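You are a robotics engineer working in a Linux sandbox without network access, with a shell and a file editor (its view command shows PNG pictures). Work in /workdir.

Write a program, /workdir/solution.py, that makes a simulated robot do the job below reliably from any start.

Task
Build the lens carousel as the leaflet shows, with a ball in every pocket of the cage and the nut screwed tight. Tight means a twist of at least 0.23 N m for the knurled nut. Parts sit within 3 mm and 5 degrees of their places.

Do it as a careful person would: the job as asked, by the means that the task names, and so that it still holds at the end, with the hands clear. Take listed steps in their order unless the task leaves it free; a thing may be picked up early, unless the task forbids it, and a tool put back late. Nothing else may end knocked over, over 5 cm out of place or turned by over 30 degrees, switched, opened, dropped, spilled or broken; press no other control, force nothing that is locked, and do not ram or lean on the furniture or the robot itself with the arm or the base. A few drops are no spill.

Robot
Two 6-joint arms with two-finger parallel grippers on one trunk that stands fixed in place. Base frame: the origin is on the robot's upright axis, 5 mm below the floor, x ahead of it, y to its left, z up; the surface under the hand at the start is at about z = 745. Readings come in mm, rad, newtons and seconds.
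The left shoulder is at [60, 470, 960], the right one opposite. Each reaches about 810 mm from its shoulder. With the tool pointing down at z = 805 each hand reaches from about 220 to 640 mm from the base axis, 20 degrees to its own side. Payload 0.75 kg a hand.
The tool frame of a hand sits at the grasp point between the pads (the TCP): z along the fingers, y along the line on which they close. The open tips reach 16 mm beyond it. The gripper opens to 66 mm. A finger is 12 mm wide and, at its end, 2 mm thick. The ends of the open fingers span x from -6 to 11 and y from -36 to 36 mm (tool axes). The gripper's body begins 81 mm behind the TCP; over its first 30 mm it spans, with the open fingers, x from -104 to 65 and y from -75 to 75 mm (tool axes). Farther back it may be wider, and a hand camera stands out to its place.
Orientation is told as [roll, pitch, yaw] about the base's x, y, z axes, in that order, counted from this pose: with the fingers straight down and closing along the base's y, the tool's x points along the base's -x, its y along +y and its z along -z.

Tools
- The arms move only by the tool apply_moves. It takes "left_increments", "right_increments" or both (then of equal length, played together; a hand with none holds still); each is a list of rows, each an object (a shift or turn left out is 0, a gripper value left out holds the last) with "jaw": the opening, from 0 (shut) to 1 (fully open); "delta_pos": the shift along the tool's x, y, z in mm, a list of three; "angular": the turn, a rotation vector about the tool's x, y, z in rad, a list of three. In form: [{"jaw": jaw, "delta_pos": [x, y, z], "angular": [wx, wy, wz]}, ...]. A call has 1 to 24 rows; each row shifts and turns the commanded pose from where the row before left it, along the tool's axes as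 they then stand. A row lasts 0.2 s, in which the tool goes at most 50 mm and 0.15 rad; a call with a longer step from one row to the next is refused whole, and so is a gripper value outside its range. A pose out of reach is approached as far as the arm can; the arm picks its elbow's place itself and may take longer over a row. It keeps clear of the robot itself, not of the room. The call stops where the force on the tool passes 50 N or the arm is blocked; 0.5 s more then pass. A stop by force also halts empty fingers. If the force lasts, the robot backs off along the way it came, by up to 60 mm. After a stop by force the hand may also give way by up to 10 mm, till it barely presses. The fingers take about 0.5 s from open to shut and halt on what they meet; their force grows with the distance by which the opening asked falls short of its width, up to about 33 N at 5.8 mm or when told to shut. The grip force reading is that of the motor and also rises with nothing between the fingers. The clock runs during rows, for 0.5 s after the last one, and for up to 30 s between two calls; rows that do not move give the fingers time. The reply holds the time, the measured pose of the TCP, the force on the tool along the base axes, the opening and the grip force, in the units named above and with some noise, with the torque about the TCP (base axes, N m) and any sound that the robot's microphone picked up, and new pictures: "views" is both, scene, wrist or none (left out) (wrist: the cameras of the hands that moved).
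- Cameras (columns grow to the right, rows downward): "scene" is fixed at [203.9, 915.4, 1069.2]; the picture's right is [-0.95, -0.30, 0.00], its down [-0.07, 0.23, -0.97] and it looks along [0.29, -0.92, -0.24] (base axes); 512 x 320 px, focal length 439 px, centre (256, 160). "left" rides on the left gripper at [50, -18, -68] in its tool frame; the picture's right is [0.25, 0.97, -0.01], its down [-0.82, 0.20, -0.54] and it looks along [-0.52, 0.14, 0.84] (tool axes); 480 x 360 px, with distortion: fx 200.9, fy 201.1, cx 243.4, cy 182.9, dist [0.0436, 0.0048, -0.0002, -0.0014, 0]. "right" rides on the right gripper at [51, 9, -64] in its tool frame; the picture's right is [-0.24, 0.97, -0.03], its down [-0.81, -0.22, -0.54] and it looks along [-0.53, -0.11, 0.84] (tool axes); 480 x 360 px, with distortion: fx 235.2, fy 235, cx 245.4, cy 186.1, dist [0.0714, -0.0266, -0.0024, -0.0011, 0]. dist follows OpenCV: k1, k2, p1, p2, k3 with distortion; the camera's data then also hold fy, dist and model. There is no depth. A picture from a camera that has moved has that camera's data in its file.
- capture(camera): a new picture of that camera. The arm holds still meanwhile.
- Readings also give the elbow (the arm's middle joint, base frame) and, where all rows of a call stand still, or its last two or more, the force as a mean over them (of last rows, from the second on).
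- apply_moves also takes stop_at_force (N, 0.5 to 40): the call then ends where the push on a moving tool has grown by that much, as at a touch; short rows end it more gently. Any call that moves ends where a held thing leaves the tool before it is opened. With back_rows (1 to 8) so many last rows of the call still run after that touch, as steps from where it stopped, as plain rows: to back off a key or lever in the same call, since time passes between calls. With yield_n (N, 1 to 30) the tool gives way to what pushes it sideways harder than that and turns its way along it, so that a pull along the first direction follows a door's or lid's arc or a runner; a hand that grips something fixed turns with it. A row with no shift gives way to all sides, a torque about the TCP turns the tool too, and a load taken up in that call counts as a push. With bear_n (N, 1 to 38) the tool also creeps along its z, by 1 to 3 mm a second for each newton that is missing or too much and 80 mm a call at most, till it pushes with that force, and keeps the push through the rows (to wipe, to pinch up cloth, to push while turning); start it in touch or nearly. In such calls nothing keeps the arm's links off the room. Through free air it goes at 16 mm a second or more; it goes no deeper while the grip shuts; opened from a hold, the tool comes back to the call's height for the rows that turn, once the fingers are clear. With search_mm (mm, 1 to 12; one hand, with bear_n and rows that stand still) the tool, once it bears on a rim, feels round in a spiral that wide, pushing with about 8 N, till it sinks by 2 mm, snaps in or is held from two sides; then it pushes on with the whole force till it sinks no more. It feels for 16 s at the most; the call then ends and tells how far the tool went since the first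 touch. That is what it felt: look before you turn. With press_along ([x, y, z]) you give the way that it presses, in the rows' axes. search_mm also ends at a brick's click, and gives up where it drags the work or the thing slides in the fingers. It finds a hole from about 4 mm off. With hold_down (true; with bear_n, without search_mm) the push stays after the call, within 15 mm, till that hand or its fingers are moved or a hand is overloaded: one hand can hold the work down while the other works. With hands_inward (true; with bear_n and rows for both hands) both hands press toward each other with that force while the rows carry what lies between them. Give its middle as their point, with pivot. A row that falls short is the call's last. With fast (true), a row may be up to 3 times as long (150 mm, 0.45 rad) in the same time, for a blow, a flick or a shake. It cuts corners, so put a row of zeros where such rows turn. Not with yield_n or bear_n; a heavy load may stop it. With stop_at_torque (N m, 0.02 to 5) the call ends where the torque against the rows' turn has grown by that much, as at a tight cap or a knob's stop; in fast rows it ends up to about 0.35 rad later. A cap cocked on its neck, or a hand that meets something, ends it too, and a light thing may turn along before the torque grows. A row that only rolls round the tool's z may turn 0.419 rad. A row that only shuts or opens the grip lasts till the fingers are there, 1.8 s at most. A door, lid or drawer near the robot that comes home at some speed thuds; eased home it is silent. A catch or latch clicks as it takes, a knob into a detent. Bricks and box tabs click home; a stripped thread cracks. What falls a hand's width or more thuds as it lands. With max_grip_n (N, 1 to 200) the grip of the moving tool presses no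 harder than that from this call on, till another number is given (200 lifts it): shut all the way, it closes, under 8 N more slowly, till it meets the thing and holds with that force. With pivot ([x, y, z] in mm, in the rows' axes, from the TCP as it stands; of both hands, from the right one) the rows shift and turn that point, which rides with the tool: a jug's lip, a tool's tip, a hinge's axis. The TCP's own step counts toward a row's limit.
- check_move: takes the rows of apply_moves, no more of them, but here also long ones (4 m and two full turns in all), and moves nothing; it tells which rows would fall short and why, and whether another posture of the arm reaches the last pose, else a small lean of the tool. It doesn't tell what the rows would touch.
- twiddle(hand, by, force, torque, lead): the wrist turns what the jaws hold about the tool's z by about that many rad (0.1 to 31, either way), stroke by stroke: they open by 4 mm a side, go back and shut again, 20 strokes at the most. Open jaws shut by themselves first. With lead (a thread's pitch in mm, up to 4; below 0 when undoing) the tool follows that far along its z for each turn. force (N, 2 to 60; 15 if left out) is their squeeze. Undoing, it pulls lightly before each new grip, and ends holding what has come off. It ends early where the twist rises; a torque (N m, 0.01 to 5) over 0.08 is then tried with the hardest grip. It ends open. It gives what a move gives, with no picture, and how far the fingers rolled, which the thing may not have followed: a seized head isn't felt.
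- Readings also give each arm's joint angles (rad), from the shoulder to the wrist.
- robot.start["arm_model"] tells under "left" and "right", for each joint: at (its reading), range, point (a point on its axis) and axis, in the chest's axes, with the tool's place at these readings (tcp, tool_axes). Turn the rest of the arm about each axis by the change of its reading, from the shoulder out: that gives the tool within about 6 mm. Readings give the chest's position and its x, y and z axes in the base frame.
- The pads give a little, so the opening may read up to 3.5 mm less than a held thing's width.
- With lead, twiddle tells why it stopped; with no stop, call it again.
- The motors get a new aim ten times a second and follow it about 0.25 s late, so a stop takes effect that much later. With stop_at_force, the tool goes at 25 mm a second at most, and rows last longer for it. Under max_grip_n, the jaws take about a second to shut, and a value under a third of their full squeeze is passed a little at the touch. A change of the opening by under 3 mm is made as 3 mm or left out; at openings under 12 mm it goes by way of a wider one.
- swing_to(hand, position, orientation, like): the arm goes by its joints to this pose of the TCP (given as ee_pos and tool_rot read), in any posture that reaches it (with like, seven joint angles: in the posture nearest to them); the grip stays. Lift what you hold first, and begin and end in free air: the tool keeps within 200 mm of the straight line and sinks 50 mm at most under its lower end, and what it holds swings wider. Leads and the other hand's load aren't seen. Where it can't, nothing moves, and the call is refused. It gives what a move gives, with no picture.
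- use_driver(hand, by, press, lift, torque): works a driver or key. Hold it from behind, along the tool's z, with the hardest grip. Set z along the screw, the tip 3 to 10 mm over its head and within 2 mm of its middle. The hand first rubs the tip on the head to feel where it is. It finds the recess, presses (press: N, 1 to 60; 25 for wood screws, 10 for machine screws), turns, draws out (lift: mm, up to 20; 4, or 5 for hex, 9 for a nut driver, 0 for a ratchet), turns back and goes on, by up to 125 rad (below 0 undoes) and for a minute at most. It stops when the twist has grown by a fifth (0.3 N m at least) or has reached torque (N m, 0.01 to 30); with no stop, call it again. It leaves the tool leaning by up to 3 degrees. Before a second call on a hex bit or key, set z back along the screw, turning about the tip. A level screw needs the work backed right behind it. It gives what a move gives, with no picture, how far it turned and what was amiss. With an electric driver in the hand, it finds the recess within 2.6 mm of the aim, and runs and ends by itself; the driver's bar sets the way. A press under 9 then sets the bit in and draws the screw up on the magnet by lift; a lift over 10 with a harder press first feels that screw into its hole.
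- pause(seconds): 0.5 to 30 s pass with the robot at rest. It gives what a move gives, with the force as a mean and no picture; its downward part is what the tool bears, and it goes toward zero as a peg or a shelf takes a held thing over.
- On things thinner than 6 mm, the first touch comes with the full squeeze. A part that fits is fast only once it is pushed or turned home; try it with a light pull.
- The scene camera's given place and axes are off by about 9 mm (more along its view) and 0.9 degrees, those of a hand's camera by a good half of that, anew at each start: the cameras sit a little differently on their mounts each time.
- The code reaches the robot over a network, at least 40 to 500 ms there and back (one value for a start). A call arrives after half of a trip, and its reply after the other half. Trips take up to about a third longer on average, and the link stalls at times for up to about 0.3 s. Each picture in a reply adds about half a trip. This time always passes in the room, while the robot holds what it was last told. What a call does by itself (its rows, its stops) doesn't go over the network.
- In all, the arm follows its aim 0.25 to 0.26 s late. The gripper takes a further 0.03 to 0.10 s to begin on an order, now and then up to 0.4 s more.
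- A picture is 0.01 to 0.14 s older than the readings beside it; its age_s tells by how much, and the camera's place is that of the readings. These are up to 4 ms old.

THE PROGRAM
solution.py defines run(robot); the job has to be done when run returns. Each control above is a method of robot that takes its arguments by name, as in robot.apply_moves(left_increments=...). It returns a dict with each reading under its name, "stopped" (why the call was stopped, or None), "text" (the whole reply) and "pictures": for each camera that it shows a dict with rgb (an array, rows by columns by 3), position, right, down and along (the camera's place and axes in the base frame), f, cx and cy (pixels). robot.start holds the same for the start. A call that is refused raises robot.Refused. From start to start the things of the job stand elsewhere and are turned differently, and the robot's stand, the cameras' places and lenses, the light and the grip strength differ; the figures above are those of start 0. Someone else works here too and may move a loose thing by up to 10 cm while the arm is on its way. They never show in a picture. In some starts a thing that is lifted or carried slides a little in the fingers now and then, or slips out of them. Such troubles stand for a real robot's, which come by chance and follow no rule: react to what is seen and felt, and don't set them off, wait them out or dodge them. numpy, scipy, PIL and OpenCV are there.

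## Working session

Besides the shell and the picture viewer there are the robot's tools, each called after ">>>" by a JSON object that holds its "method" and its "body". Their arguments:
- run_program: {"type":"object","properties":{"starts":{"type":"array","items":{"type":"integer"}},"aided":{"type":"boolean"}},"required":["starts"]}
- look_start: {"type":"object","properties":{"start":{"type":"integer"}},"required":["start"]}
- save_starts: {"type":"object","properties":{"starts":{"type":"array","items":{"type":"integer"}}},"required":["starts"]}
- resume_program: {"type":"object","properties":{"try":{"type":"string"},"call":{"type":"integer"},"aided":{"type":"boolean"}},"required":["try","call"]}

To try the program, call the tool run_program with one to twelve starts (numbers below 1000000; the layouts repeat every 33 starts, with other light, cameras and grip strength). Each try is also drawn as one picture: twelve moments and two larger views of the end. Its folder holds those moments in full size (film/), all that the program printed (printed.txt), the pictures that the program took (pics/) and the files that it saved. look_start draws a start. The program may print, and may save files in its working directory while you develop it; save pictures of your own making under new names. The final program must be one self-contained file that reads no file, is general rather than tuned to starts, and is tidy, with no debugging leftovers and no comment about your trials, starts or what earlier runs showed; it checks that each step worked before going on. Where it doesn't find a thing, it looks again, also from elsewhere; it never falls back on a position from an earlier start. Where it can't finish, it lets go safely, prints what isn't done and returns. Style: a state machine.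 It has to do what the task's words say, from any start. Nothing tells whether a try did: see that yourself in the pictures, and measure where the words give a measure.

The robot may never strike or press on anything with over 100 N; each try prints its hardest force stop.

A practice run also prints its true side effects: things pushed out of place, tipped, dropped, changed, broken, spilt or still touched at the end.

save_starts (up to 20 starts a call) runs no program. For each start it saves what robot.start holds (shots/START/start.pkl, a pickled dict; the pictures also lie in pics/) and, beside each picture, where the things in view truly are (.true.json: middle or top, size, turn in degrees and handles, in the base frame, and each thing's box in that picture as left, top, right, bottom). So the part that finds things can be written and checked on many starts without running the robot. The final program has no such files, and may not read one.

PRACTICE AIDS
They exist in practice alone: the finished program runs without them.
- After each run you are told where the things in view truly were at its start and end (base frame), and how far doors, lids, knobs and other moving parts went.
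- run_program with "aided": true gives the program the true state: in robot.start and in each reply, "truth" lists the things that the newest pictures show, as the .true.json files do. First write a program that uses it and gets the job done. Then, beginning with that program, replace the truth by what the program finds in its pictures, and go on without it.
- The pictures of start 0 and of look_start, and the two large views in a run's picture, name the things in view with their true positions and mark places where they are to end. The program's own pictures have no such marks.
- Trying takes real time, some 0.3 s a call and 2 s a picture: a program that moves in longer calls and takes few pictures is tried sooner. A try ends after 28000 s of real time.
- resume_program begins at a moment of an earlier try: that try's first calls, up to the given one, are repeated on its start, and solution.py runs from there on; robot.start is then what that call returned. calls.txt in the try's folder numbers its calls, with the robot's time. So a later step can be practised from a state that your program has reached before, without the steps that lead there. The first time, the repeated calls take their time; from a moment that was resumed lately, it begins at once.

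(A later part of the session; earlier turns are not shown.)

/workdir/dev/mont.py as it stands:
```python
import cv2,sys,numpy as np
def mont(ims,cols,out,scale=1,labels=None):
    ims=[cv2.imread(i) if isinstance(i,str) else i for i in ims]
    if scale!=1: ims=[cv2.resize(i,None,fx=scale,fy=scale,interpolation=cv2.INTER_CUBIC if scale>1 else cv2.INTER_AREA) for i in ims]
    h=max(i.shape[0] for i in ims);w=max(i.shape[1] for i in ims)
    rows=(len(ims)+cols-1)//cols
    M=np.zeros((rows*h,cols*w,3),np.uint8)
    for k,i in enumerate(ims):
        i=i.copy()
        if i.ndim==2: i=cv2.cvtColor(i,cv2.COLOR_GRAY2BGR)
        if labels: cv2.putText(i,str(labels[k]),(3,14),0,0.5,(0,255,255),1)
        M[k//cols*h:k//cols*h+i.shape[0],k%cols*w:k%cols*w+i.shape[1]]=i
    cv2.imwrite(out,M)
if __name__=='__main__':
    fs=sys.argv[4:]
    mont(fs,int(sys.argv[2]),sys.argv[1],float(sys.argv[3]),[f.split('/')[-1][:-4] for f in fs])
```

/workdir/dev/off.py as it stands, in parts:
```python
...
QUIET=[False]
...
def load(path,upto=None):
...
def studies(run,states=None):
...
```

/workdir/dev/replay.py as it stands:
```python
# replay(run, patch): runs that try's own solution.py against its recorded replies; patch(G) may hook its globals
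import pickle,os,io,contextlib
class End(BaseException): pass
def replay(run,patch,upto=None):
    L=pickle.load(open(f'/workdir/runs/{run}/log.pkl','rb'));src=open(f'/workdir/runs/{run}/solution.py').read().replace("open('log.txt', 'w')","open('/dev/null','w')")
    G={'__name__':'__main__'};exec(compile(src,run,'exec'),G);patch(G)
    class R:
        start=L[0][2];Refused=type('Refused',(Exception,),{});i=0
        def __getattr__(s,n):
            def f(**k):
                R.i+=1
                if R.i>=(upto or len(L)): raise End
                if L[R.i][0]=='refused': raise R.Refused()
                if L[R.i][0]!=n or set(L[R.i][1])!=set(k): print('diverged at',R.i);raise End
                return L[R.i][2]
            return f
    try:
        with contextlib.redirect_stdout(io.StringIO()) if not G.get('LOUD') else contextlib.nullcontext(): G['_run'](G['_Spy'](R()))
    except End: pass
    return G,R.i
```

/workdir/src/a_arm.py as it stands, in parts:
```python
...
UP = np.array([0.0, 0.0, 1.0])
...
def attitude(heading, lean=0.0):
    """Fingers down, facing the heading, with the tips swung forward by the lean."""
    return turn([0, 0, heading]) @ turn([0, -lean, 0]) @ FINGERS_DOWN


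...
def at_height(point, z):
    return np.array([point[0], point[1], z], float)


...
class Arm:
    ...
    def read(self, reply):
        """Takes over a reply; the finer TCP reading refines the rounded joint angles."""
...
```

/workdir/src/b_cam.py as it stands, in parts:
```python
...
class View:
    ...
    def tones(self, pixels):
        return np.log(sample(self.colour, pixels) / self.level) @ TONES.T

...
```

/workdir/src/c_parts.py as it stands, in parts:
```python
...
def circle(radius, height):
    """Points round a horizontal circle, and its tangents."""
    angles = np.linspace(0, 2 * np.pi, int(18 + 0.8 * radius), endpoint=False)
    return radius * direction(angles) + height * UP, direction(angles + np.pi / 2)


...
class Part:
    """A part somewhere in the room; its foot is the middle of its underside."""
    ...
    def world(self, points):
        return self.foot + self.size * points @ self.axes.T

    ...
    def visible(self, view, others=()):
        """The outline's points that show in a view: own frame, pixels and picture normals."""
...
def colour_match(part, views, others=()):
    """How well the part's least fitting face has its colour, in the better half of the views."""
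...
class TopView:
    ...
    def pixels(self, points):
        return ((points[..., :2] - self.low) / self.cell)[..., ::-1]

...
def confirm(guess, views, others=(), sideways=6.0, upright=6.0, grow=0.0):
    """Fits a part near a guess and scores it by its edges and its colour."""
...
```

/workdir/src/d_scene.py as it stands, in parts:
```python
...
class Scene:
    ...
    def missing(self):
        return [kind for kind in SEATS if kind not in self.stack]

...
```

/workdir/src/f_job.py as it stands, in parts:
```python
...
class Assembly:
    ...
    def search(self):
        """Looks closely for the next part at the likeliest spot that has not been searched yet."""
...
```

```bash
cd /workdir && cat > tmp/body.py <<'E'
exec(open('dev/off.py').read());import re
def data(st):
    o=[]
    for s,y,z,h,l,t in pickle.load(open(f'runs/025_start{st}/body.pkl','rb')):
        m=re.search(r"row 2: the arm would meet the robot's body; short by ([\d.]+)",t)
        if 'row 1' in t or (not m and 'every' not in t): continue
        o.append((s,y,z,h,l,100+float(m[1]) if m else 100))
    return np.array(o)
if __name__=='__main__':
  for st in (65,64):
    D=data(st);print(st,len(D),sorted(set(D[:,5]))[:14])
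    for lo,hi in((-100,330),(330,600)):
      d=D[(D[:,0]*D[:,1]>lo)&(D[:,0]*D[:,1]<hi)]
      for z in range(735,880,12):
        e=d[(d[:,2]>=z)&(d[:,2]<z+12)]
        b=np.array([r[5]-105*attitude(r[3],r[4])[0,2] for r in e])
        if len(e):print(lo,z,len(e),'free',(e[:,5]==100).sum(),np.percentile(e[:,5],[0,50,100]),'body x',np.percentile(b,[0,50,100]))
E
python tmp/body.py
```

```text
65 520 [np.float64(100.0), np.float64(105.0), np.float64(109.0), np.float64(112.0), np.float64(117.0), np.float64(122.0), np.float64(123.0), np.float64(133.0), np.float64(139.0), np.float64(147.0), np.float64(160.0), np.float64(167.0), np.float64(169.0), np.float64(174.0)]
-100 735 38 free 0 [184. 239. 331.] body x [219.1 234.4 289.7]
-100 747 29 free 0 [193. 234. 337.] body x [199.  227.8 290.8]
-100 759 32 free 0 [180.  224.5 305. ] body x [197.8 227.9 268.5]
-100 771 33 free 0 [187. 219. 307.] body x [192.  222.1 267. ]
-100 783 24 free 0 [181.  207.5 331. ] body x [175.8 217.7 277.5]
-100 795 45 free 0 [186. 211. 231.] body x [163.4 209.9 233.5]
-100 807 37 free 0 [184. 198. 219.] body x [156.5 207.8 241.9]
-100 819 31 free 0 [182. 198. 202.] body x [142.6 200.1 226.2]
-100 831 25 free 23 [100. 100. 200.] body x [ 52.   91.8 185.1]
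-100 843 35 free 35 [100. 100. 100.] body x [ 58.6 102.  147.8]
-100 855 38 free 38 [100. 100. 100.] body x [ 48.5  99.7 153.5]
-100 867 31 free 30 [100. 100. 122.] body x [ 52.7 101.9 150.4]
-100 879 2 free 2 [100. 100. 100.] body x [ 81.3  91.2 101.1]
330 735 10 free 0 [174.  246.5 258. ] body x [226.7 238.1 255.8]
330 747 10 free 0 [199.  223.5 252. ] body x [227.2 240.5 249.9]
330 759 13 free 0 [196. 237. 251.] body x [213.2 228.2 246.6]
330 771 8 free 0 [199.  227.5 244. ] body x [199.1 223.4 242.5]
330 783 11 free 0 [188. 221. 247.] body x [210.1 217.  240.2]
330 795 14 free 0 [184. 214. 244.] body x [199.8 227.2 240.6]
330 807 8 free 0 [186.  208.5 261. ] body x [199.2 218.2 241.1]
330 819 12 free 0 [182.  202.5 219. ] body x [162.7 209.7 219.9]
330 831 10 free 0 [105.  195.5 221. ] body x [ 78.6 194.3 224.3]
330 843 6 free 0 [112.  191.5 211. ] body x [165.6 180.9 204.1]
330 855 10 free 1 [100.  182.5 193. ] body x [ 80.5 183.3 220.4]
330 867 7 free 1 [100. 184. 201.] body x [125.4 182.3 218. ]
330 879 1 free 1 [100. 100. 100.] body x [101.3 101.3 101.3]
64 520 [np.float64(100.0), np.float64(111.0), np.float64(112.0), np.float64(134.0), np.float64(136.0), np.float64(144.0), np.float64(150.0), np.float64(151.0), np.float64(158.0), np.float64(160.0), np.float64(163.0), np.float64(165.0), np.float64(166.0), np.float64(170.0)]
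-100 735 30 free 0 [181. 242. 324.] body x [225.9 235.  292.1]
-100 747 29 free 0 [182. 231. 324.] body x [206.6 229.5 285.5]
-100 759 29 free 0 [188. 226. 310.] body x [190.5 226.6 268.5]
-100 771 28 free 0 [182.  219.5 237. ] body x [184.1 225.  239.1]
-100 783 36 free 0 [185. 215. 317.] body x [164.8 216.3 271.4]
-100 795 36 free 0 [183. 207. 229.] body x [166.  211.2 237.8]
-100 807 34 free 0 [186. 204. 228.] body x [155.5 208.6 239.2]
-100 819 37 free 1 [100. 197. 207.] body x [ 89.5 201.9 240.2]
-100 831 31 free 18 [100. 100. 199.] body x [ 50.7 116.  233.2]
-100 843 52 free 52 [100. 100. 100.] body x [ 53.1  96.3 144.7]
-100 855 25 free 25 [100. 100. 100.] body x [ 56.8  98.6 141.7]
-100 867 26 free 26 [100. 100. 100.] body x [ 53.9 101.2 153.2]
-100 879 7 free 7 [100. 100. 100.] body x [ 66.  100.3 124.3]
330 735 9 free 0 [199. 240. 260.] body x [231.2 247.5 253.6]
330 747 13 free 0 [195. 227. 248.] body x [228.9 234.5 248.3]
330 759 15 free 0 [204. 241. 267.] body x [220.  240.9 246. ]
330 771 13 free 0 [185. 234. 267.] body x [202.4 237.5 245.4]
330 783 7 free 0 [207. 231. 245.] body x [205.  215.7 235.6]
330 795 5 free 0 [197. 210. 234.] body x [189.1 234.6 236.5]
330 807 12 free 0 [188. 223. 245.] body x [193.7 219.8 237.8]
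330 819 10 free 0 [189. 206. 225.] body x [183.3 210.4 237.2]
330 831 7 free 0 [198. 210. 216.] body x [188.7 212.2 215.6]
330 843 8 free 1 [100.  165.5 208. ] body x [104.5 172.1 211.6]
330 855 11 free 1 [100. 177. 204.] body x [ 98.5 177.9 234.6]
330 867 9 free 2 [100. 158. 180.] body x [ 92.4 150.  222.5]
330 879 1 free 0 [186. 186. 186.] body x [198.8 198.8 198.8]
```

```bash
cd /workdir && cat > tmp/body2.py <<'E'
__name__='x';exec(open('tmp/body.py').read())
def hull(w,hy=45,hx=135,hd=112,by=75,bd=92):
    P=[]
    for d in np.arange(0,96,5.):
        P+=[(x,s*(w/2+min(2.2+.45*d,27.5)),-d) for x in (min(5.6+.3*d,24),-min(4+.5*d,35)) for s in(1,-1)]
    for d in np.arange(bd,150,8.): P+=[(x,y,-d) for x in np.linspace(-38,38,7) for y in (-by,by)]
    for d in np.arange(hd,150,8.): P+=[(x,y,-d) for x in np.linspace(-hx,0,14) for y in (-hy,hy)]
    P+=[(x,y,-d) for x in (40,68) for y in(-30,30) for d in (66,80,95)]
    return np.array(P)
for st in (65,64):
  D=data(st);d=D[(D[:,0]*D[:,1]<300)&(D[:,5]>125)];A=np.array([attitude(h,l) for h,l in d[:,3:5]])
  for Z in (815,822,830,838):
    W=np.einsum('nij,kj->nki',A,hull(44))
    need=np.where(W[...,2]+d[:,2:3]<Z,-W[...,0],-99).max(1);ok=need>-99
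    r=(d[:,5]-need)[ok];print(st,Z,(~ok).sum(),np.percentile(r,[0,2,10,50,90,98,100]))
  W=np.einsum('nij,kj->nki',A,hull(44));M=np.where(W[...,2]+d[:,2:3]<830,-W[...,0],-99);k=M.argmax(1);r=d[:,5]-M.max(1)
  for i in np.r_[np.argsort(r)[:8],np.argsort(r)[-8:]]: print('  ',d[i,1:],hull(44)[k[i]],round(r[i]))
E
python tmp/body2.py
```

```text
65 815 41 [133.  141.5 160.  177.3 186.  191.4 205.3]
65 822 17 [122.7 136.6 156.1 175.2 180.9 185.3 195.2]
65 830 1 [ 60.7 126.2 144.7 172.5 175.9 177.8 180. ]
65 838 0 [ 33.4 114.8 138.8 168.5 172.9 175.9 176.9]
   [ 25.  747.1   3.   -0.2 222. ] [-135.   45. -112.] 61
   [ -7.4 775.4   2.6  -0.4 247. ] [-135.   45. -112.] 77
   [138.  800.5  -0.1   0.5 211. ] [ 68. -30. -66.] 117
   [-106.8  775.8    2.1   -0.5  242. ] [-135.   45. -128.] 119
   [106.7 795.2   0.2   0.4 215. ] [ 68.  30. -66.] 122
   [-27.4 794.8  -0.3   0.5 222. ] [ 68. -30. -66.] 126
   [-53.1 777.1   2.   -0.4 238. ] [-135.   45. -112.] 132
   [135.7 751.5  -0.1   0.1 207. ] [ 68. -30. -80.] 132
   [-225.   817.7    0.2    0.4  198. ] [ 10.1  30.9 -15. ] 178
   [-57.8 823.6   2.6   0.4 193. ] [-4.  24.2 -0. ] 178
   [-235.2  822.7    0.4   -0.3  194. ] [ 7.1 26.4 -5. ] 178
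   [269.2 737.3  -2.3   0.1 237. ] [-12.7 -75.  -92. ] 179
   [-290.6  820.4    0.     0.4  192. ] [  8.6  28.7 -10. ] 179
   [281.2 830.8   0.6  -0.4 191. ] [-4.  24.2 -0. ] 180
   [286.4 740.4  -1.8   0.2 248. ] [ 12.7 -75.  -92. ] 180
   [115.6 830.3  -1.1  -0.  199. ] [ 5.6 24.2 -0. ] 298
64 815 48 [134.3 141.7 163.9 180.  187.1 193.4 201.7]
64 822 26 [121.2 134.2 158.1 176.9 182.6 189.  194.5]
64 830 12 [ 77.5 130.6 152.4 173.5 176.8 180.6 194.2]
64 838 0 [ 64.7 104.1 135.5 169.1 173.3 175.9 177. ]
   [222.1 770.2  -2.6  -0.4 245. ] [-135.  -45. -112.] 78
   [-253.9  784.3    2.2   -0.4  243. ] [-135.   45. -112.] 107
   [ 72.7 791.7  -0.    0.5 213. ] [ 68. -30. -66.] 121
   [262.3 807.2  -1.9  -0.6 228. ] [-135.  -45. -112.] 125
   [ 22.3 775.9  -0.1   0.2 207. ] [ 68. -30. -66.] 127
   [-17.7 759.3  -0.1   0.2 215. ] [ 68. -30. -80.] 132
   [ 55.7 785.    0.5   0.4 225. ] [ 68.  30. -66.] 133
   [-39.4 768.4  -0.1   0.3 226. ] [ 68. -30. -80.] 133
   [ 87.7 830.5   0.3  -0.1 190. ] [ 5.6 24.2 -0. ] 289
   [282.1 833.1   0.4   0.3 192. ] [ 5.6 24.2 -0. ] 291
   [206.1 831.8  -2.6  -0.  192. ] [ 5.6 24.2 -0. ] 291
   [-298.2  833.5    0.5    0.3  194. ] [ 5.6 24.2 -0. ] 293
   [ 48.  833.1  -1.3  -0.1 198. ] [ 5.6 24.2 -0. ] 297
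   [101.4 832.   -1.9   0.  199. ] [ 5.6 24.2 -0. ] 298
   [126.2 832.9  -1.9  -0.4 199. ] [ 5.6 24.2 -0. ] 298
   [275.1 834.8  -1.    0.3 199. ] [ 5.6 24.2 -0. ] 298
```

```bash
cd /workdir && cat > tmp/body3.py <<'E'
__name__='x';exec(open('tmp/body.py').read())
def hull(w):
    P=[]
    for d in np.arange(0,96,5.):
        P+=[(x,s*(w/2+min(2.2+.45*d,27.5)),-d) for x in (min(5.6+.3*d,24),-min(4+.5*d,35)) for s in(1,-1)]
    for d in np.arange(92,150,8.): P+=[(x,y,-d) for x in np.linspace(-38,38,3) for y in np.linspace(-75,75,7)]
    for d in np.arange(112,150,8.): P+=[(x,y,-d) for x in np.linspace(-135,0,7) for y in (-45,0,45)]
    return np.array(P)
D=np.vstack([data(65),data(64)]);d=D[(D[:,0]*D[:,1]>280)&(D[:,5]>101)];A=np.array([attitude(h,l) for h,l in d[:,3:5]])
H=hull(44);W=np.einsum('nij,kj->nki',A,H)+np.c_[d[:,5],d[:,1:3]][:,None]
gap=np.where(W[...,2]<838,W[...,0],999).min(1);rest=gap>178
print(len(d),rest.sum())
arm=load('024_start65',1)[0][1];print(arm.points,arm.tip_to_wrist)
for i in np.flatnonzero(rest)[np.argsort(d[rest,2])]:
    r=np.hypot(W[i,:,0]-60,abs(W[i,:,1])-470);z=W[i,:,2]
    w=np.r_[d[i,5],d[i,1:3]]+A[i]@arm.tip_to_wrist
    print(d[i,1:],'gap',int(gap[i]),'wr',int(np.hypot(w[0]-60,abs(w[1])-470)),[int(r[z<Z].min(initial=999)) for Z in (838,860,880,900,940,1000)],[int(W[i,z<Z,0].min(initial=999)) for Z in (860,880)])
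E
python tmp/body3.py
```

```text
311 128
[[  60.   470.1  912. ]
 [  60.   470.1  960.1]
 [ 170.   413.8 1239.9]
 [ 344.7  324.3 1201.2]
 [ 432.   279.6 1181.9]
 [ 430.4  280.1 1077.1]] [  -2.1    0.  -215.8]
[-379.4  737.3    0.2    0.   242. ] gap 186 wr 199 [156, 156, 155, 155, 155, 155] [185, 184]
[526.2 739.2   0.1   0.1 246. ] gap 188 wr 171 [141, 138, 137, 136, 136, 136] [186, 184]
[389.1 741.    0.1  -0.1 222. ] gap 186 wr 196 [126, 126, 126, 126, 126, 126] [186, 186]
[-314.9  744.     0.1   -0.1  221. ] gap 197 wr 238 [179, 157, 157, 157, 157, 157] [183, 183]
[-326.9  745.3    0.4   -0.   225. ] gap 186 wr 229 [186, 172, 172, 172, 172, 172] [165, 165]
[-398.3  748.1    1.4   -0.2  245. ] gap 179 wr 225 [150, 126, 126, 126, 126, 126] [168, 168]
[371.8 750.2  -0.1   0.1 233. ] gap 199 wr 189 [156, 139, 137, 136, 136, 136] [181, 179]
[-470.8  752.4    1.1   -0.1  235. ] gap 182 wr 186 [122, 95, 95, 95, 95, 95] [155, 155]
[491.6 753.5  -0.4   0.1 237. ] gap 188 wr 164 [128, 107, 105, 103, 103, 103] [163, 162]
[-525.   755.7    0.3    0.2  248. ] gap 195 wr 169 [137, 110, 107, 104, 104, 104] [170, 167]
[512.3 759.4   1.3   0.2 251. ] gap 192 wr 179 [133, 102, 101, 99, 99, 99] [162, 161]
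[452.8 760.1  -1.5   0.1 241. ] gap 190 wr 180 [131, 105, 105, 105, 105, 105] [164, 164]
[421.4 761.4  -1.5   0.1 244. ] gap 191 wr 182 [132, 104, 104, 104, 104, 104] [164, 164]
[-522.4  762.8    0.    -0.3  196. ] gap 190 wr 210 [130, 130, 127, 127, 127, 127] [190, 186]
[433.3 763.2  -1.3   0.2 248. ] gap 189 wr 175 [129, 99, 98, 98, 98, 98] [159, 158]
[-522.6  763.2    1.2    0.1  246. ] gap 187 wr 192 [143, 117, 117, 117, 117, 117] [157, 156]
[-496.2  764.2    1.3    0.1  247. ] gap 190 wr 188 [139, 113, 113, 113, 113, 113] [162, 161]
[482.1 765.1   1.4   0.  247. ] gap 194 wr 186 [134, 108, 108, 108, 108, 108] [167, 167]
[-424.3  766.2    1.2    0.1  237. ] gap 180 wr 174 [125, 95, 94, 93, 92, 92] [150, 150]
[-463.4  766.5    1.8    0.   242. ] gap 186 wr 183 [129, 103, 103, 103, 103, 103] [161, 161]
[-400.4  766.5   -1.3   -0.4  235. ] gap 179 wr 197 [120, 112, 112, 111, 111, 111] [171, 163]
[548.1 768.3   0.3   0.2 238. ] gap 188 wr 158 [158, 137, 134, 130, 129, 129] [163, 160]
[-506.2  768.7    1.5   -0.2  245. ] gap 194 wr 187 [138, 111, 111, 111, 111, 111] [170, 169]
[-453.5  769.3    1.3    0.3  249. ] gap 191 wr 180 [131, 105, 105, 105, 105, 105] [161, 160]
[-526.8  769.4    1.3   -0.2  238. ] gap 188 wr 192 [137, 113, 113, 112, 111, 111] [172, 161]
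[472.7 769.4  -0.6   0.3 250. ] gap 182 wr 142 [122, 93, 86, 80, 80, 80] [151, 145]
[485.7 769.5  -0.8   0.1 233. ] gap 178 wr 168 [118, 89, 89, 88, 87, 87] [149, 148]
[437.1 771.8  -0.5   0.  227. ] gap 180 wr 168 [135, 135, 121, 120, 120, 120] [180, 154]
[487.2 771.8  -1.2  -0.3 228. ] gap 179 wr 194 [119, 119, 94, 94, 94, 94] [179, 154]
[437.2 774.6   1.2   0.1 245. ] gap 187 wr 184 [135, 135, 110, 110, 110, 110] [186, 156]
[-436.6  774.8    1.9   -0.   245. ] gap 187 wr 187 [136, 136, 111, 111, 111, 111] [186, 161]
[-555.6  777.2    0.6    0.5  267. ] gap 191 wr 188 [152, 118, 115, 113, 113, 113] [156, 147]
[-449.4  779.     1.8   -0.1  244. ] gap 188 wr 184 [137, 137, 109, 109, 109, 109] [187, 161]
[434.7 780.3  -1.9  -0.2 244. ] gap 182 wr 188 [139, 139, 111, 111, 111, 111] [181, 155]
[-479.4  780.9    1.7    0.3  242. ] gap 194 wr 201 [134, 131, 118, 106, 106, 106] [174, 170]
[-508.4  781.2   -1.8    0.5  234. ] gap 189 wr 201 [133, 125, 109, 103, 103, 103] [174, 168]
[470.4 784.9   0.    0.2 245. ] gap 211 wr 143 [158, 152, 127, 122, 117, 117] [204, 185]
[-398.   785.6    2.1    0.3  222. ] gap 178 wr 198 [131, 126, 114, 102, 102, 102] [173, 173]
[461.5 785.9  -1.2  -0.2 231. ] gap 185 wr 188 [125, 120, 116, 93, 93, 93] [179, 166]
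[-523.7  789.5   -1.1    0.3  247. ] gap 186 wr 158 [133, 126, 95, 90, 85, 85] [181, 150]
[-526.4  790.1    1.5    0.2  238. ] gap 188 wr 202 [142, 134, 123, 110, 110, 110] [184, 157]
[-537.   790.8    0.3    0.1  221. ] gap 185 wr 165 [129, 121, 120, 94, 92, 92] [177, 176]
[469.6 793.9   0.3   0.  219. ] gap 189 wr 153 [134, 127, 126, 112, 110, 110] [180, 180]
[468.6 796.6  -1.7   0.4 237. ] gap 191 wr 204 [136, 127, 114, 103, 103, 103] [187, 165]
[463.8 796.7  -1.8   0.  234. ] gap 187 wr 175 [128, 120, 120, 94, 94, 94] [177, 177]
[468.9 799.7  -1.7  -0.4 244. ] gap 187 wr 191 [135, 135, 115, 107, 107, 107] [173, 158]
[-549.1  801.8    1.1   -0.4  219. ] gap 184 wr 196 [139, 130, 124, 108, 102, 102] [177, 175]
[548.7 801.9  -0.2   0.4 241. ] gap 197 wr 141 [144, 129, 98, 90, 80, 80] [182, 156]
[-447.7  806.8   -1.    -0.5  210. ] gap 179 wr 211 [119, 113, 111, 111, 92, 92] [173, 170]
[-491.4  807.4   -1.7    0.1  235. ] gap 197 wr 177 [140, 130, 128, 102, 102, 102] [184, 181]
[444.8 809.6  -1.5   0.2 228. ] gap 188 wr 164 [128, 116, 115, 90, 90, 90] [176, 175]
[-548.9  810.5    1.3   -0.6  223. ] gap 191 wr 197 [132, 130, 113, 104, 102, 102] [182, 171]
[-402.1  811.7    0.9    0.5  245. ] gap 195 wr 123 [152, 129, 98, 88, 74, 74] [174, 139]
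[-560.1  812.2    0.8    0.3  230. ] gap 186 wr 185 [150, 136, 135, 110, 110, 110] [167, 160]
[487.8 812.8  -0.5   0.5 261. ] gap 216 wr 131 [156, 135, 101, 91, 77, 77] [195, 160]
[559.8 813.6   1.8   0.2 217. ] gap 182 wr 175 [142, 129, 126, 101, 101, 101] [172, 163]
[480.  814.   -1.    0.1 223. ] gap 184 wr 156 [124, 113, 105, 105, 75, 74] [173, 165]
[-520.9  814.1   -1.6   -0.2  221. ] gap 184 wr 190 [135, 126, 118, 118, 92, 92] [172, 169]
[-462.3  816.2   -1.7    0.   221. ] gap 186 wr 161 [126, 116, 109, 109, 84, 84] [176, 167]
[-444.3  817.1   -1.1    0.3  240. ] gap 199 wr 172 [141, 127, 123, 97, 97, 97] [182, 175]
[504.6 821.7   1.3  -0.3 209. ] gap 180 wr 191 [125, 116, 111, 109, 87, 87] [169, 162]
[413.6 822.5  -1.6   0.4 221. ] gap 188 wr 165 [133, 116, 112, 89, 87, 87] [175, 172]
[-460.   822.6   -0.8   -0.   211. ] gap 185 wr 158 [125, 113, 103, 102, 77, 77] [172, 162]
[-410.6  823.1    0.6    0.1  211. ] gap 183 wr 136 [146, 138, 128, 125, 106, 101] [171, 157]
[466.7 823.7  -1.4  -0.4 207. ] gap 178 wr 187 [118, 110, 102, 100, 76, 76] [169, 161]
[-494.1  824.4   -0.9    0.1  219. ] gap 190 wr 148 [135, 120, 109, 106, 78, 75] [175, 164]
[-425.3  824.8    1.2    0.2  225. ] gap 191 wr 145 [138, 121, 108, 105, 71, 68] [175, 164]
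[-520.6  827.5    1.2   -0.3  210. ] gap 183 wr 171 [130, 122, 113, 108, 83, 83] [174, 166]
[453.9 829.4   0.5  -0.  202. ] gap 184 wr 151 [124, 114, 108, 102, 86, 86] [173, 166]
[509.1 831.1   1.4  -0.2 210. ] gap 182 wr 175 [128, 119, 110, 105, 78, 78] [173, 164]
[-443.3  833.1   -0.6    0.2  216. ] gap 193 wr 132 [134, 117, 103, 96, 61, 56] [176, 163]
[462.  834.    1.2   0.2 216. ] gap 188 wr 147 [128, 116, 102, 98, 71, 71] [176, 161]
[486.2 834.1   1.3  -0.1 210. ] gap 185 wr 162 [126, 116, 106, 98, 71, 71] [175, 165]
[418.5 835.3   1.1   0.5 210. ] gap 182 wr 177 [131, 118, 112, 101, 82, 82] [160, 144]
[-389.1  837.5    1.6    0.4  211. ] gap 186 wr 149 [147, 126, 108, 104, 74, 74] [172, 161]
[502.8 838.7  -1.   -0.3 200. ] gap 181 wr 174 [122, 112, 104, 96, 70, 70] [171, 163]
[434.1 838.8  -1.8  -0.4 206. ] gap 181 wr 168 [126, 117, 110, 101, 75, 75] [165, 146]
[-514.9  839.4   -0.3    0.3  221. ] gap 209 wr 109 [163, 151, 143, 135, 100, 89] [192, 179]
[-334.1  840.7    1.6    0.4  160. ] gap 999 wr 115 [999, 130, 109, 97, 55, 48] [125, 114]
[508.5 841.5   0.7  -0.5 183. ] gap 999 wr 238 [999, 116, 116, 116, 116, 116] [162, 160]
[-555.3  841.6    1.1    0.   191. ] gap 999 wr 156 [999, 124, 115, 107, 82, 82] [158, 147]
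[379.7 844.5  -0.5  -0.3 147. ] gap 999 wr 180 [999, 114, 113, 113, 113, 107] [127, 122]
[-501.2  845.6    1.2   -0.1  208. ] gap 999 wr 156 [999, 121, 112, 103, 80, 75] [178, 168]
[407.1 846.2  -0.4  -0.  165. ] gap 999 wr 128 [999, 113, 109, 106, 85, 85] [145, 137]
[-414.6  846.2    0.5   -0.4  166. ] gap 999 wr 213 [999, 115, 115, 115, 115, 115] [148, 146]
[543.8 846.3   0.8   0.4 207. ] gap 999 wr 84 [999, 138, 120, 105, 72, 59] [170, 149]
[-472.2  846.4   -1.4    0.3  209. ] gap 999 wr 147 [999, 116, 105, 96, 71, 70] [175, 165]
[556.8 846.7   1.1   0.1 160. ] gap 999 wr 124 [999, 115, 107, 99, 79, 76] [130, 119]
[366.1 849.1  -0.5  -0.4 136. ] gap 999 wr 203 [999, 115, 115, 115, 115, 115] [118, 115]
[429.4 849.8   0.6  -0.2 188. ] gap 999 wr 163 [999, 110, 102, 95, 91, 70] [168, 161]
[562.  850.1   0.2   0.4 211. ] gap 999 wr 106 [999, 156, 138, 120, 87, 72] [194, 176]
[415.3 850.6  -1.1   0.1 195. ] gap 999 wr 132 [999, 120, 108, 97, 65, 60] [165, 153]
[337.9 851.3   0.3  -0.6 112. ] gap 999 wr 188 [999, 113, 106, 98, 86, 70] [99, 99]
[483.6 854.2   1.2   0.1 205. ] gap 999 wr 137 [999, 118, 107, 95, 86, 55] [177, 166]
[508.7 855.7  -1.   -0.5 193. ] gap 999 wr 192 [999, 113, 106, 99, 95, 74] [170, 164]
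[496.9 855.9   0.8  -0.5 189. ] gap 999 wr 219 [999, 114, 113, 113, 113, 113] [167, 163]
[561.4 856.   -0.4   0.4 199. ] gap 999 wr 140 [999, 139, 120, 102, 66, 65] [180, 160]
[-523.9  857.    -1.4    0.1  204. ] gap 999 wr 139 [999, 130, 115, 102, 92, 59] [179, 165]
[-588.8  857.8   -0.4    0.2  144. ] gap 999 wr 116 [999, 129, 117, 103, 90, 62] [128, 116]
[347.  857.8   0.5   0.3 109. ] gap 999 wr 155 [999, 107, 100, 91, 81, 57] [92, 73]
[355.5 858.6  -0.5  -0.5 117. ] gap 999 wr 216 [999, 119, 111, 111, 111, 111] [108, 99]
[535.4 859.4   1.6  -0.5 186. ] gap 999 wr 206 [999, 122, 113, 108, 103, 87] [161, 147]
[-487.   860.7    0.2   -0.6  177. ] gap 999 wr 237 [999, 114, 106, 106, 106, 106] [174, 166]
[-445.   861.6   -1.1   -0.3  194. ] gap 999 wr 173 [999, 999, 105, 97, 89, 65] [999, 164]
[588.6 861.9   1.7   0.4 163. ] gap 999 wr 124 [999, 135, 120, 101, 55, 48] [140, 133]
[587.7 862.5   0.3   0.4 171. ] gap 999 wr 95 [999, 999, 126, 106, 64, 44] [999, 139]
[409.1 863.   -1.7  -0.  188. ] gap 999 wr 145 [999, 999, 109, 99, 87, 59] [999, 155]
[410.5 864.1   1.1   0.3 191. ] gap 999 wr 152 [999, 999, 113, 104, 96, 69] [999, 157]
[455.  864.6   0.9  -0.5 186. ] gap 999 wr 199 [999, 999, 102, 98, 94, 83] [999, 162]
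[-385.4  864.7   -0.4   -0.5  169. ] gap 999 wr 208 [999, 999, 112, 107, 103, 90] [999, 155]
[-383.   866.    -0.4    0.2  178. ] gap 999 wr 129 [999, 999, 113, 100, 83, 50] [999, 154]
[355.3 866.4   0.8  -0.4 150. ] gap 999 wr 156 [999, 999, 110, 100, 83, 69] [999, 126]
[-510.7  866.6   -0.8   -0.   187. ] gap 999 wr 141 [999, 999, 115, 107, 97, 84] [999, 160]
[587.3 867.9   0.7   0.1 112. ] gap 999 wr 104 [999, 999, 110, 100, 83, 62] [999, 85]
[-504.9  868.1   -1.     0.3  201. ] gap 999 wr 108 [999, 999, 115, 101, 79, 40] [999, 167]
[553.4 869.1  -1.2  -0.2 180. ] gap 999 wr 144 [999, 999, 115, 103, 95, 68] [999, 153]
[-546.8  870.4   -0.1   -0.5  167. ] gap 999 wr 232 [999, 999, 117, 117, 117, 117] [999, 158]
[328.  870.9   0.9  -0.5 122. ] gap 999 wr 135 [999, 999, 119, 95, 59, 59] [999, 98]
[-349.2  871.    -0.9   -0.5  139. ] gap 999 wr 152 [999, 999, 110, 94, 73, 63] [999, 116]
[540.8 871.1   0.8   0.2 163. ] gap 999 wr 89 [999, 999, 112, 103, 89, 61] [999, 135]
[514.3 872.6  -0.7  -0.1 188. ] gap 999 wr 146 [999, 999, 109, 99, 83, 56] [999, 165]
[-554.9  873.6   -1.4    0.4  184. ] gap 999 wr 110 [999, 999, 122, 106, 78, 35] [999, 153]
[442.6 875.9  -0.2  -0.5 170. ] gap 999 wr 226 [999, 999, 110, 110, 110, 110] [999, 159]
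[-374.5  876.1   -0.9   -0.3  158. ] gap 999 wr 149 [999, 999, 110, 100, 88, 62] [999, 136]
[354.7 876.2  -0.7   0.2 111. ] gap 999 wr 84 [999, 999, 109, 97, 74, 46] [999, 87]
[570.5 876.9  -0.3   0.1 158. ] gap 999 wr 131 [999, 999, 116, 104, 82, 51] [999, 145]
[-512.9  878.7    1.3    0.4  193. ] gap 999 wr 172 [999, 999, 116, 107, 92, 66] [999, 168]
[466.6 879.3   1.1  -0.3 186. ] gap 999 wr 161 [999, 999, 106, 95, 80, 57] [999, 165]
```

```bash
cd /workdir && export OMP_NUM_THREADS=1; grep -h "close nut\|load nut" runs/023_start49/log.txt runs/023_start54/log.txt runs/024_start64/log.txt | cut -c1-170; echo; grep -h "close nut" runs/02[34]*/log.txt | awk '{for(i=1;i<=NF;i++) if($i=="lead") printf "%s ", $(i-1)}'; echo; for k in bush washer; do grep -h "close $k" runs/02[34]*/log.txt | awk '{for(i=1;i<=NF;i++) if($i=="lead") printf "%s ", $(i-1)}'; echo; done; cat dev/dump.py
```

```text
  close nut [ 313.1 -343.3  748.9] d [ 0.3  1.2 -0.4] 0.0 0.56 lead 0.73 [(308, -348, 751, 13, 66)]
  load nut [-1.   0.4 -1.5] at [8.2 0.4 8.9] tilt 2.97 score 0.47 [ 311.3 -344.9  775.9] []
  load nut [-0.2 -0.6 -1.1] at [ 8.  -0.3  7.7] tilt 3.03 score 0.7 [418.9  47.1 843.9] []
  close nut [ 319.2 -331.9  746.4] d [-4.8 -0.9  2.2] 0.0 0.57 lead 0.69 [(321, -330, 755, 15, -49)]
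  load nut [0.5 0.1 0.3] at [2.2 0.1 8.3] tilt 1.88 score 0.36 [ 315.8 -331.5  773.4] [(317, -329, 783, 11, -48)]
  load nut [ 1.  -0.1 -0.6] at [ 3.3 -0.   7.6] tilt 2.46 score 0.62 [416.3  42.1 830.8] []
  close nut [ 274.3 -144.8  752.3] d [-1.3  3.1  2.8] 0.0 0.31 lead 0.54 []
  close nut [ 282.2 -153.9  741.3] d [ 8.4 -6.9 -8.6] 0.0 0.36 lead 0.63 []
  close nut [ 275.9 -148.9  747.8] d [ 0.4 -2.3 -0.9] 0.0 0.27 lead 0.6 []
  close nut [ 280.1 -152.   744.5] d [ 6.2 -5.  -5.4] 0.0 0.32 lead 0.64 []
  close nut [ 274.2 -144.   752.6] d [-1.7  2.2  3.3] 0.0 0.29 lead 0.52 []
  close nut [ 281.7 -153.   742.4] d [ 7.8 -6.1 -7.5] 0.0 0.36 lead 0.63 []
  close nut [ 274.9 -143.5  753.3] d [-0.5  2.9  4.4] 0.0 0.31 lead 0.55 []
  close nut [ 282.1 -153.4  741.8] d [ 8.1 -6.7 -8.3] 0.0 0.37 lead 0.63 []
  close nut [ 275.7 -145.2  751.8] d [-0.1  1.2  3.2] 0.0 0.3 lead 0.54 []

0.56 0.74 0.73 0.57 0.73 0.71 0.83 0.73 0.67 0.74 0.76 0.77 0.31 0.36 0.27 0.32 0.29 0.36 0.31 0.37 0.3 0.52 0.53 0.46 0.51 0.48 0.44 0.55 0.58 0.46 0.5 0.56 0.47 0.53 0.54 0.72 0.72 0.83 0.73 0.8 0.77 0.75 
0.77 0.8 0.81 0.71 0.76 0.76 0.84 0.81 0.68 0.71 0.76 0.78 0.83 0.79 0.76 0.78 0.84 0.85 0.79 0.85 0.75 0.82 
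0.78 0.79 0.77 0.85 0.61 0.83 0.74 0.79 0.71 0.78 0.74 0.68 0.78 0.8 0.79 0.76 0.71 0.74 0.78 0.77 0.79 
# dump.py runs... -> tmp/st_<run>.pkl : every study (and the first survey) with its views, scene state and truth; load with off.studies(run)
exec(open('/workdir/dev/replay.py').read())
import sys,numpy as np
def pt(p): return (p.kind.name,p.foot,p.size,p.axes,p.score)
for run in sys.argv[1:]:
    D=[]
    def patch(G):
        def vw(v): c=v.camera;return dict(rgb=v.rgb,eye=v.eye,axes=v.axes,opening=v.opening,level=v.level,call=v.call,truth=v.truth,side=c.arm.side,cam={k:x for k,x in vars(c).items() if k!='arm'})
        def sc(s): return dict(base=pt(s.base),size=s.size,leaflet=s.leaflet,outline=s.outline,stack=[k.name for k in s.stack],loose=[pt(p) for p in s.loose],cage_axes=s.cage_axes,filled=s.filled.copy())
        vi=G['View'].__init__
        def ni(s,*a): vi(s,*a);s.call=len(G['_CALLS'])-1;s.truth=G['_T'].get('t',[])
        G['View'].__init__=ni
        old=G['Hand'].study
        def new(s,point,distance,*a):
            v=old(s,point,distance,*a);f=sys._getframe(1);f=f.f_back if f.f_code.co_name=='study_stack' else f
            D.append(dict(state=f.f_code.co_name,point=point,views=[vw(x) for x in v],scene=sc(s.scene)));return v
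        G['Hand'].study=new
        fl=G['Scene'].find_loose
        def nf(s,top): fl(s,top);D.append(dict(state='survey',point=None,views=[vw(x) for x in top.views],scene=sc(s)))
        G['Scene'].find_loose=nf
    print(run,replay(run,patch)[1],len(D),flush=True);pickle.dump(D,open(f'/workdir/tmp/st_{run}.pkl','wb'))
```

```bash
cd /workdir && export OMP_NUM_THREADS=1; (python dev/dump.py 024_start64 023_start49 023_start52 023_start53 023_start55 023_start57 > tmp/d1.txt 2>&1 &) ; python dev/dump.py 024_start65 023_start54; cat tmp/d1.txt; cat dev/mont.py
```

```text
024_start65 1359 191
023_start54 773 53
024_start64 1336 194
import cv2,sys,numpy as np
def mont(ims,cols,out,scale=1,labels=None):
    ims=[cv2.imread(i) if isinstance(i,str) else i for i in ims]
    if scale!=1: ims=[cv2.resize(i,None,fx=scale,fy=scale,interpolation=cv2.INTER_CUBIC if scale>1 else cv2.INTER_AREA) for i in ims]
    h=max(i.shape[0] for i in ims);w=max(i.shape[1] for i in ims)
    rows=(len(ims)+cols-1)//cols
    M=np.zeros((rows*h,cols*w,3),np.uint8)
    for k,i in enumerate(ims):
        i=i.copy()
        if i.ndim==2: i=cv2.cvtColor(i,cv2.COLOR_GRAY2BGR)
        if labels: cv2.putText(i,str(labels[k]),(3,14),0,0.5,(0,255,255),1)
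        M[k//cols*h:k//cols*h+i.shape[0],k%cols*w:k%cols*w+i.shape[1]]=i
    cv2.imwrite(out,M)
if __name__=='__main__':
    fs=sys.argv[4:]
    mont(fs,int(sys.argv[2]),sys.argv[1],float(sys.argv[3]),[f.split('/')[-1][:-4] for f in fs])
```

```bash
cd /workdir && export OMP_NUM_THREADS=1; cat > tmp/nut.py <<'E'
exec(open('dev/off.py').read());QUIET[0]=True
def crop(v,p,k=3,r=36):
    c=v.pixels(p.world(8*UP));M=np.array([[k,0,k*(r-c[0])],[0,k,k*(r-c[1])]])
    im=cv2.warpAffine((255*(v.rgb[:,:,::-1]/255.)**.55).astype(np.uint8),M,(2*k*r,2*k*r),flags=cv2.INTER_CUBIC)
    for q in p.visible(v)[1]: cv2.circle(im,tuple(np.round(k*(q-c+r)).astype(int)),1,(0,255,0),-1)
    return im
if __name__=='__main__':
  ims=[];lab=[]
  for run,n in (('024_start64',3),('024_start65',4),('023_start54',1),('023_start49',1)):
    for s in [s for s in studies(run,['take','search']) if s.scene.missing[0] is NUT][:n]:
        lead=Part(NUT,at_height(s.point,s.scene.table+2),s.scene.size)
        p=confirm(lead,s.views,[],7.5,6);print(run,s.state,s.views[0].side,p.foot,round(p.score,2),round(colour_match(p,s.views),2),np.degrees(p.tilt).round(),[v.level.round() for v in s.views],[v.tones(v.pixels(p.world(circle(10,15.8)[0]))).mean(0).round(2).tolist() for v in s.views])
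        ims+=[crop(v,p,2,48) for v in s.views];lab+=[run[-2:]+s.state,'']
  mont(ims,6,'tmp/m.png',1,lab)
E
python tmp/nut.py | sed 's/\(\.[0-9][0-9]\)[0-9]*/\1/g'
```

```text
024_start64 take left [ 274.  -144.3  753.1] 0.31 1.0 0.0 [np.float32(122.0), np.float32(110.0)] [[-1.15, -0.0, 0.00], [-0.99, 0.05, 0.05]]
024_start64 search right [ 273.5 -147.8  752.3] 0.63 1.0 0.0 [np.float32(135.0), np.float32(132.0)] [[-0.87, 0.05, 0.03], [-0.91, 0.05, 0.05]]
024_start64 take left [ 282.3 -153.9  741.2] 0.36 1.0 0.0 [np.float32(121.0), np.float32(116.0)] [[-1.12, 0.07, 0.10], [-1.09, 0.05, 0.05]]
024_start65 take right [ 222.9 -347.6  734. ] 0.52 1.0 0.0 [np.float32(100.0), np.float32(86.0)] [[-0.89, 0.05, 0.05], [-0.54, 0.05, 0.07]]
024_start65 take right [ 222.3 -347.7  734.1] 0.54 1.0 0.0 [np.float32(87.0), np.float32(90.0)] [[-0.81, 0.05, 0.05], [-0.38, 0.03, 0.05]]
024_start65 take right [ 222.5 -347.7  735.8] 0.46 1.0 0.0 [np.float32(98.0), np.float32(87.0)] [[-0.94, 0.07, 0.05], [-0.75, 0.05, 0.05]]
024_start65 search right [ 222.2 -347.9  735.6] 0.64 1.0 0.0 [np.float32(88.0), np.float32(108.0)] [[-0.46, 0.05, 0.05], [-0.83, 0.05, 0.05]]
023_start54 take right [ 319.2 -331.9  746.4] 0.57 1.0 0.0 [np.float32(139.0), np.float32(141.0)] [[-0.99, 0.07, 0.09], [-0.58, 0.07, 0.10]]
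023_start49 take right [ 312.9 -343.4  748.5] 0.58 1.0 0.0 [np.float32(107.0), np.float32(109.0)] [[-0.81, 0.11, 0.15], [-0.49, 0.12, 0.17]]
```

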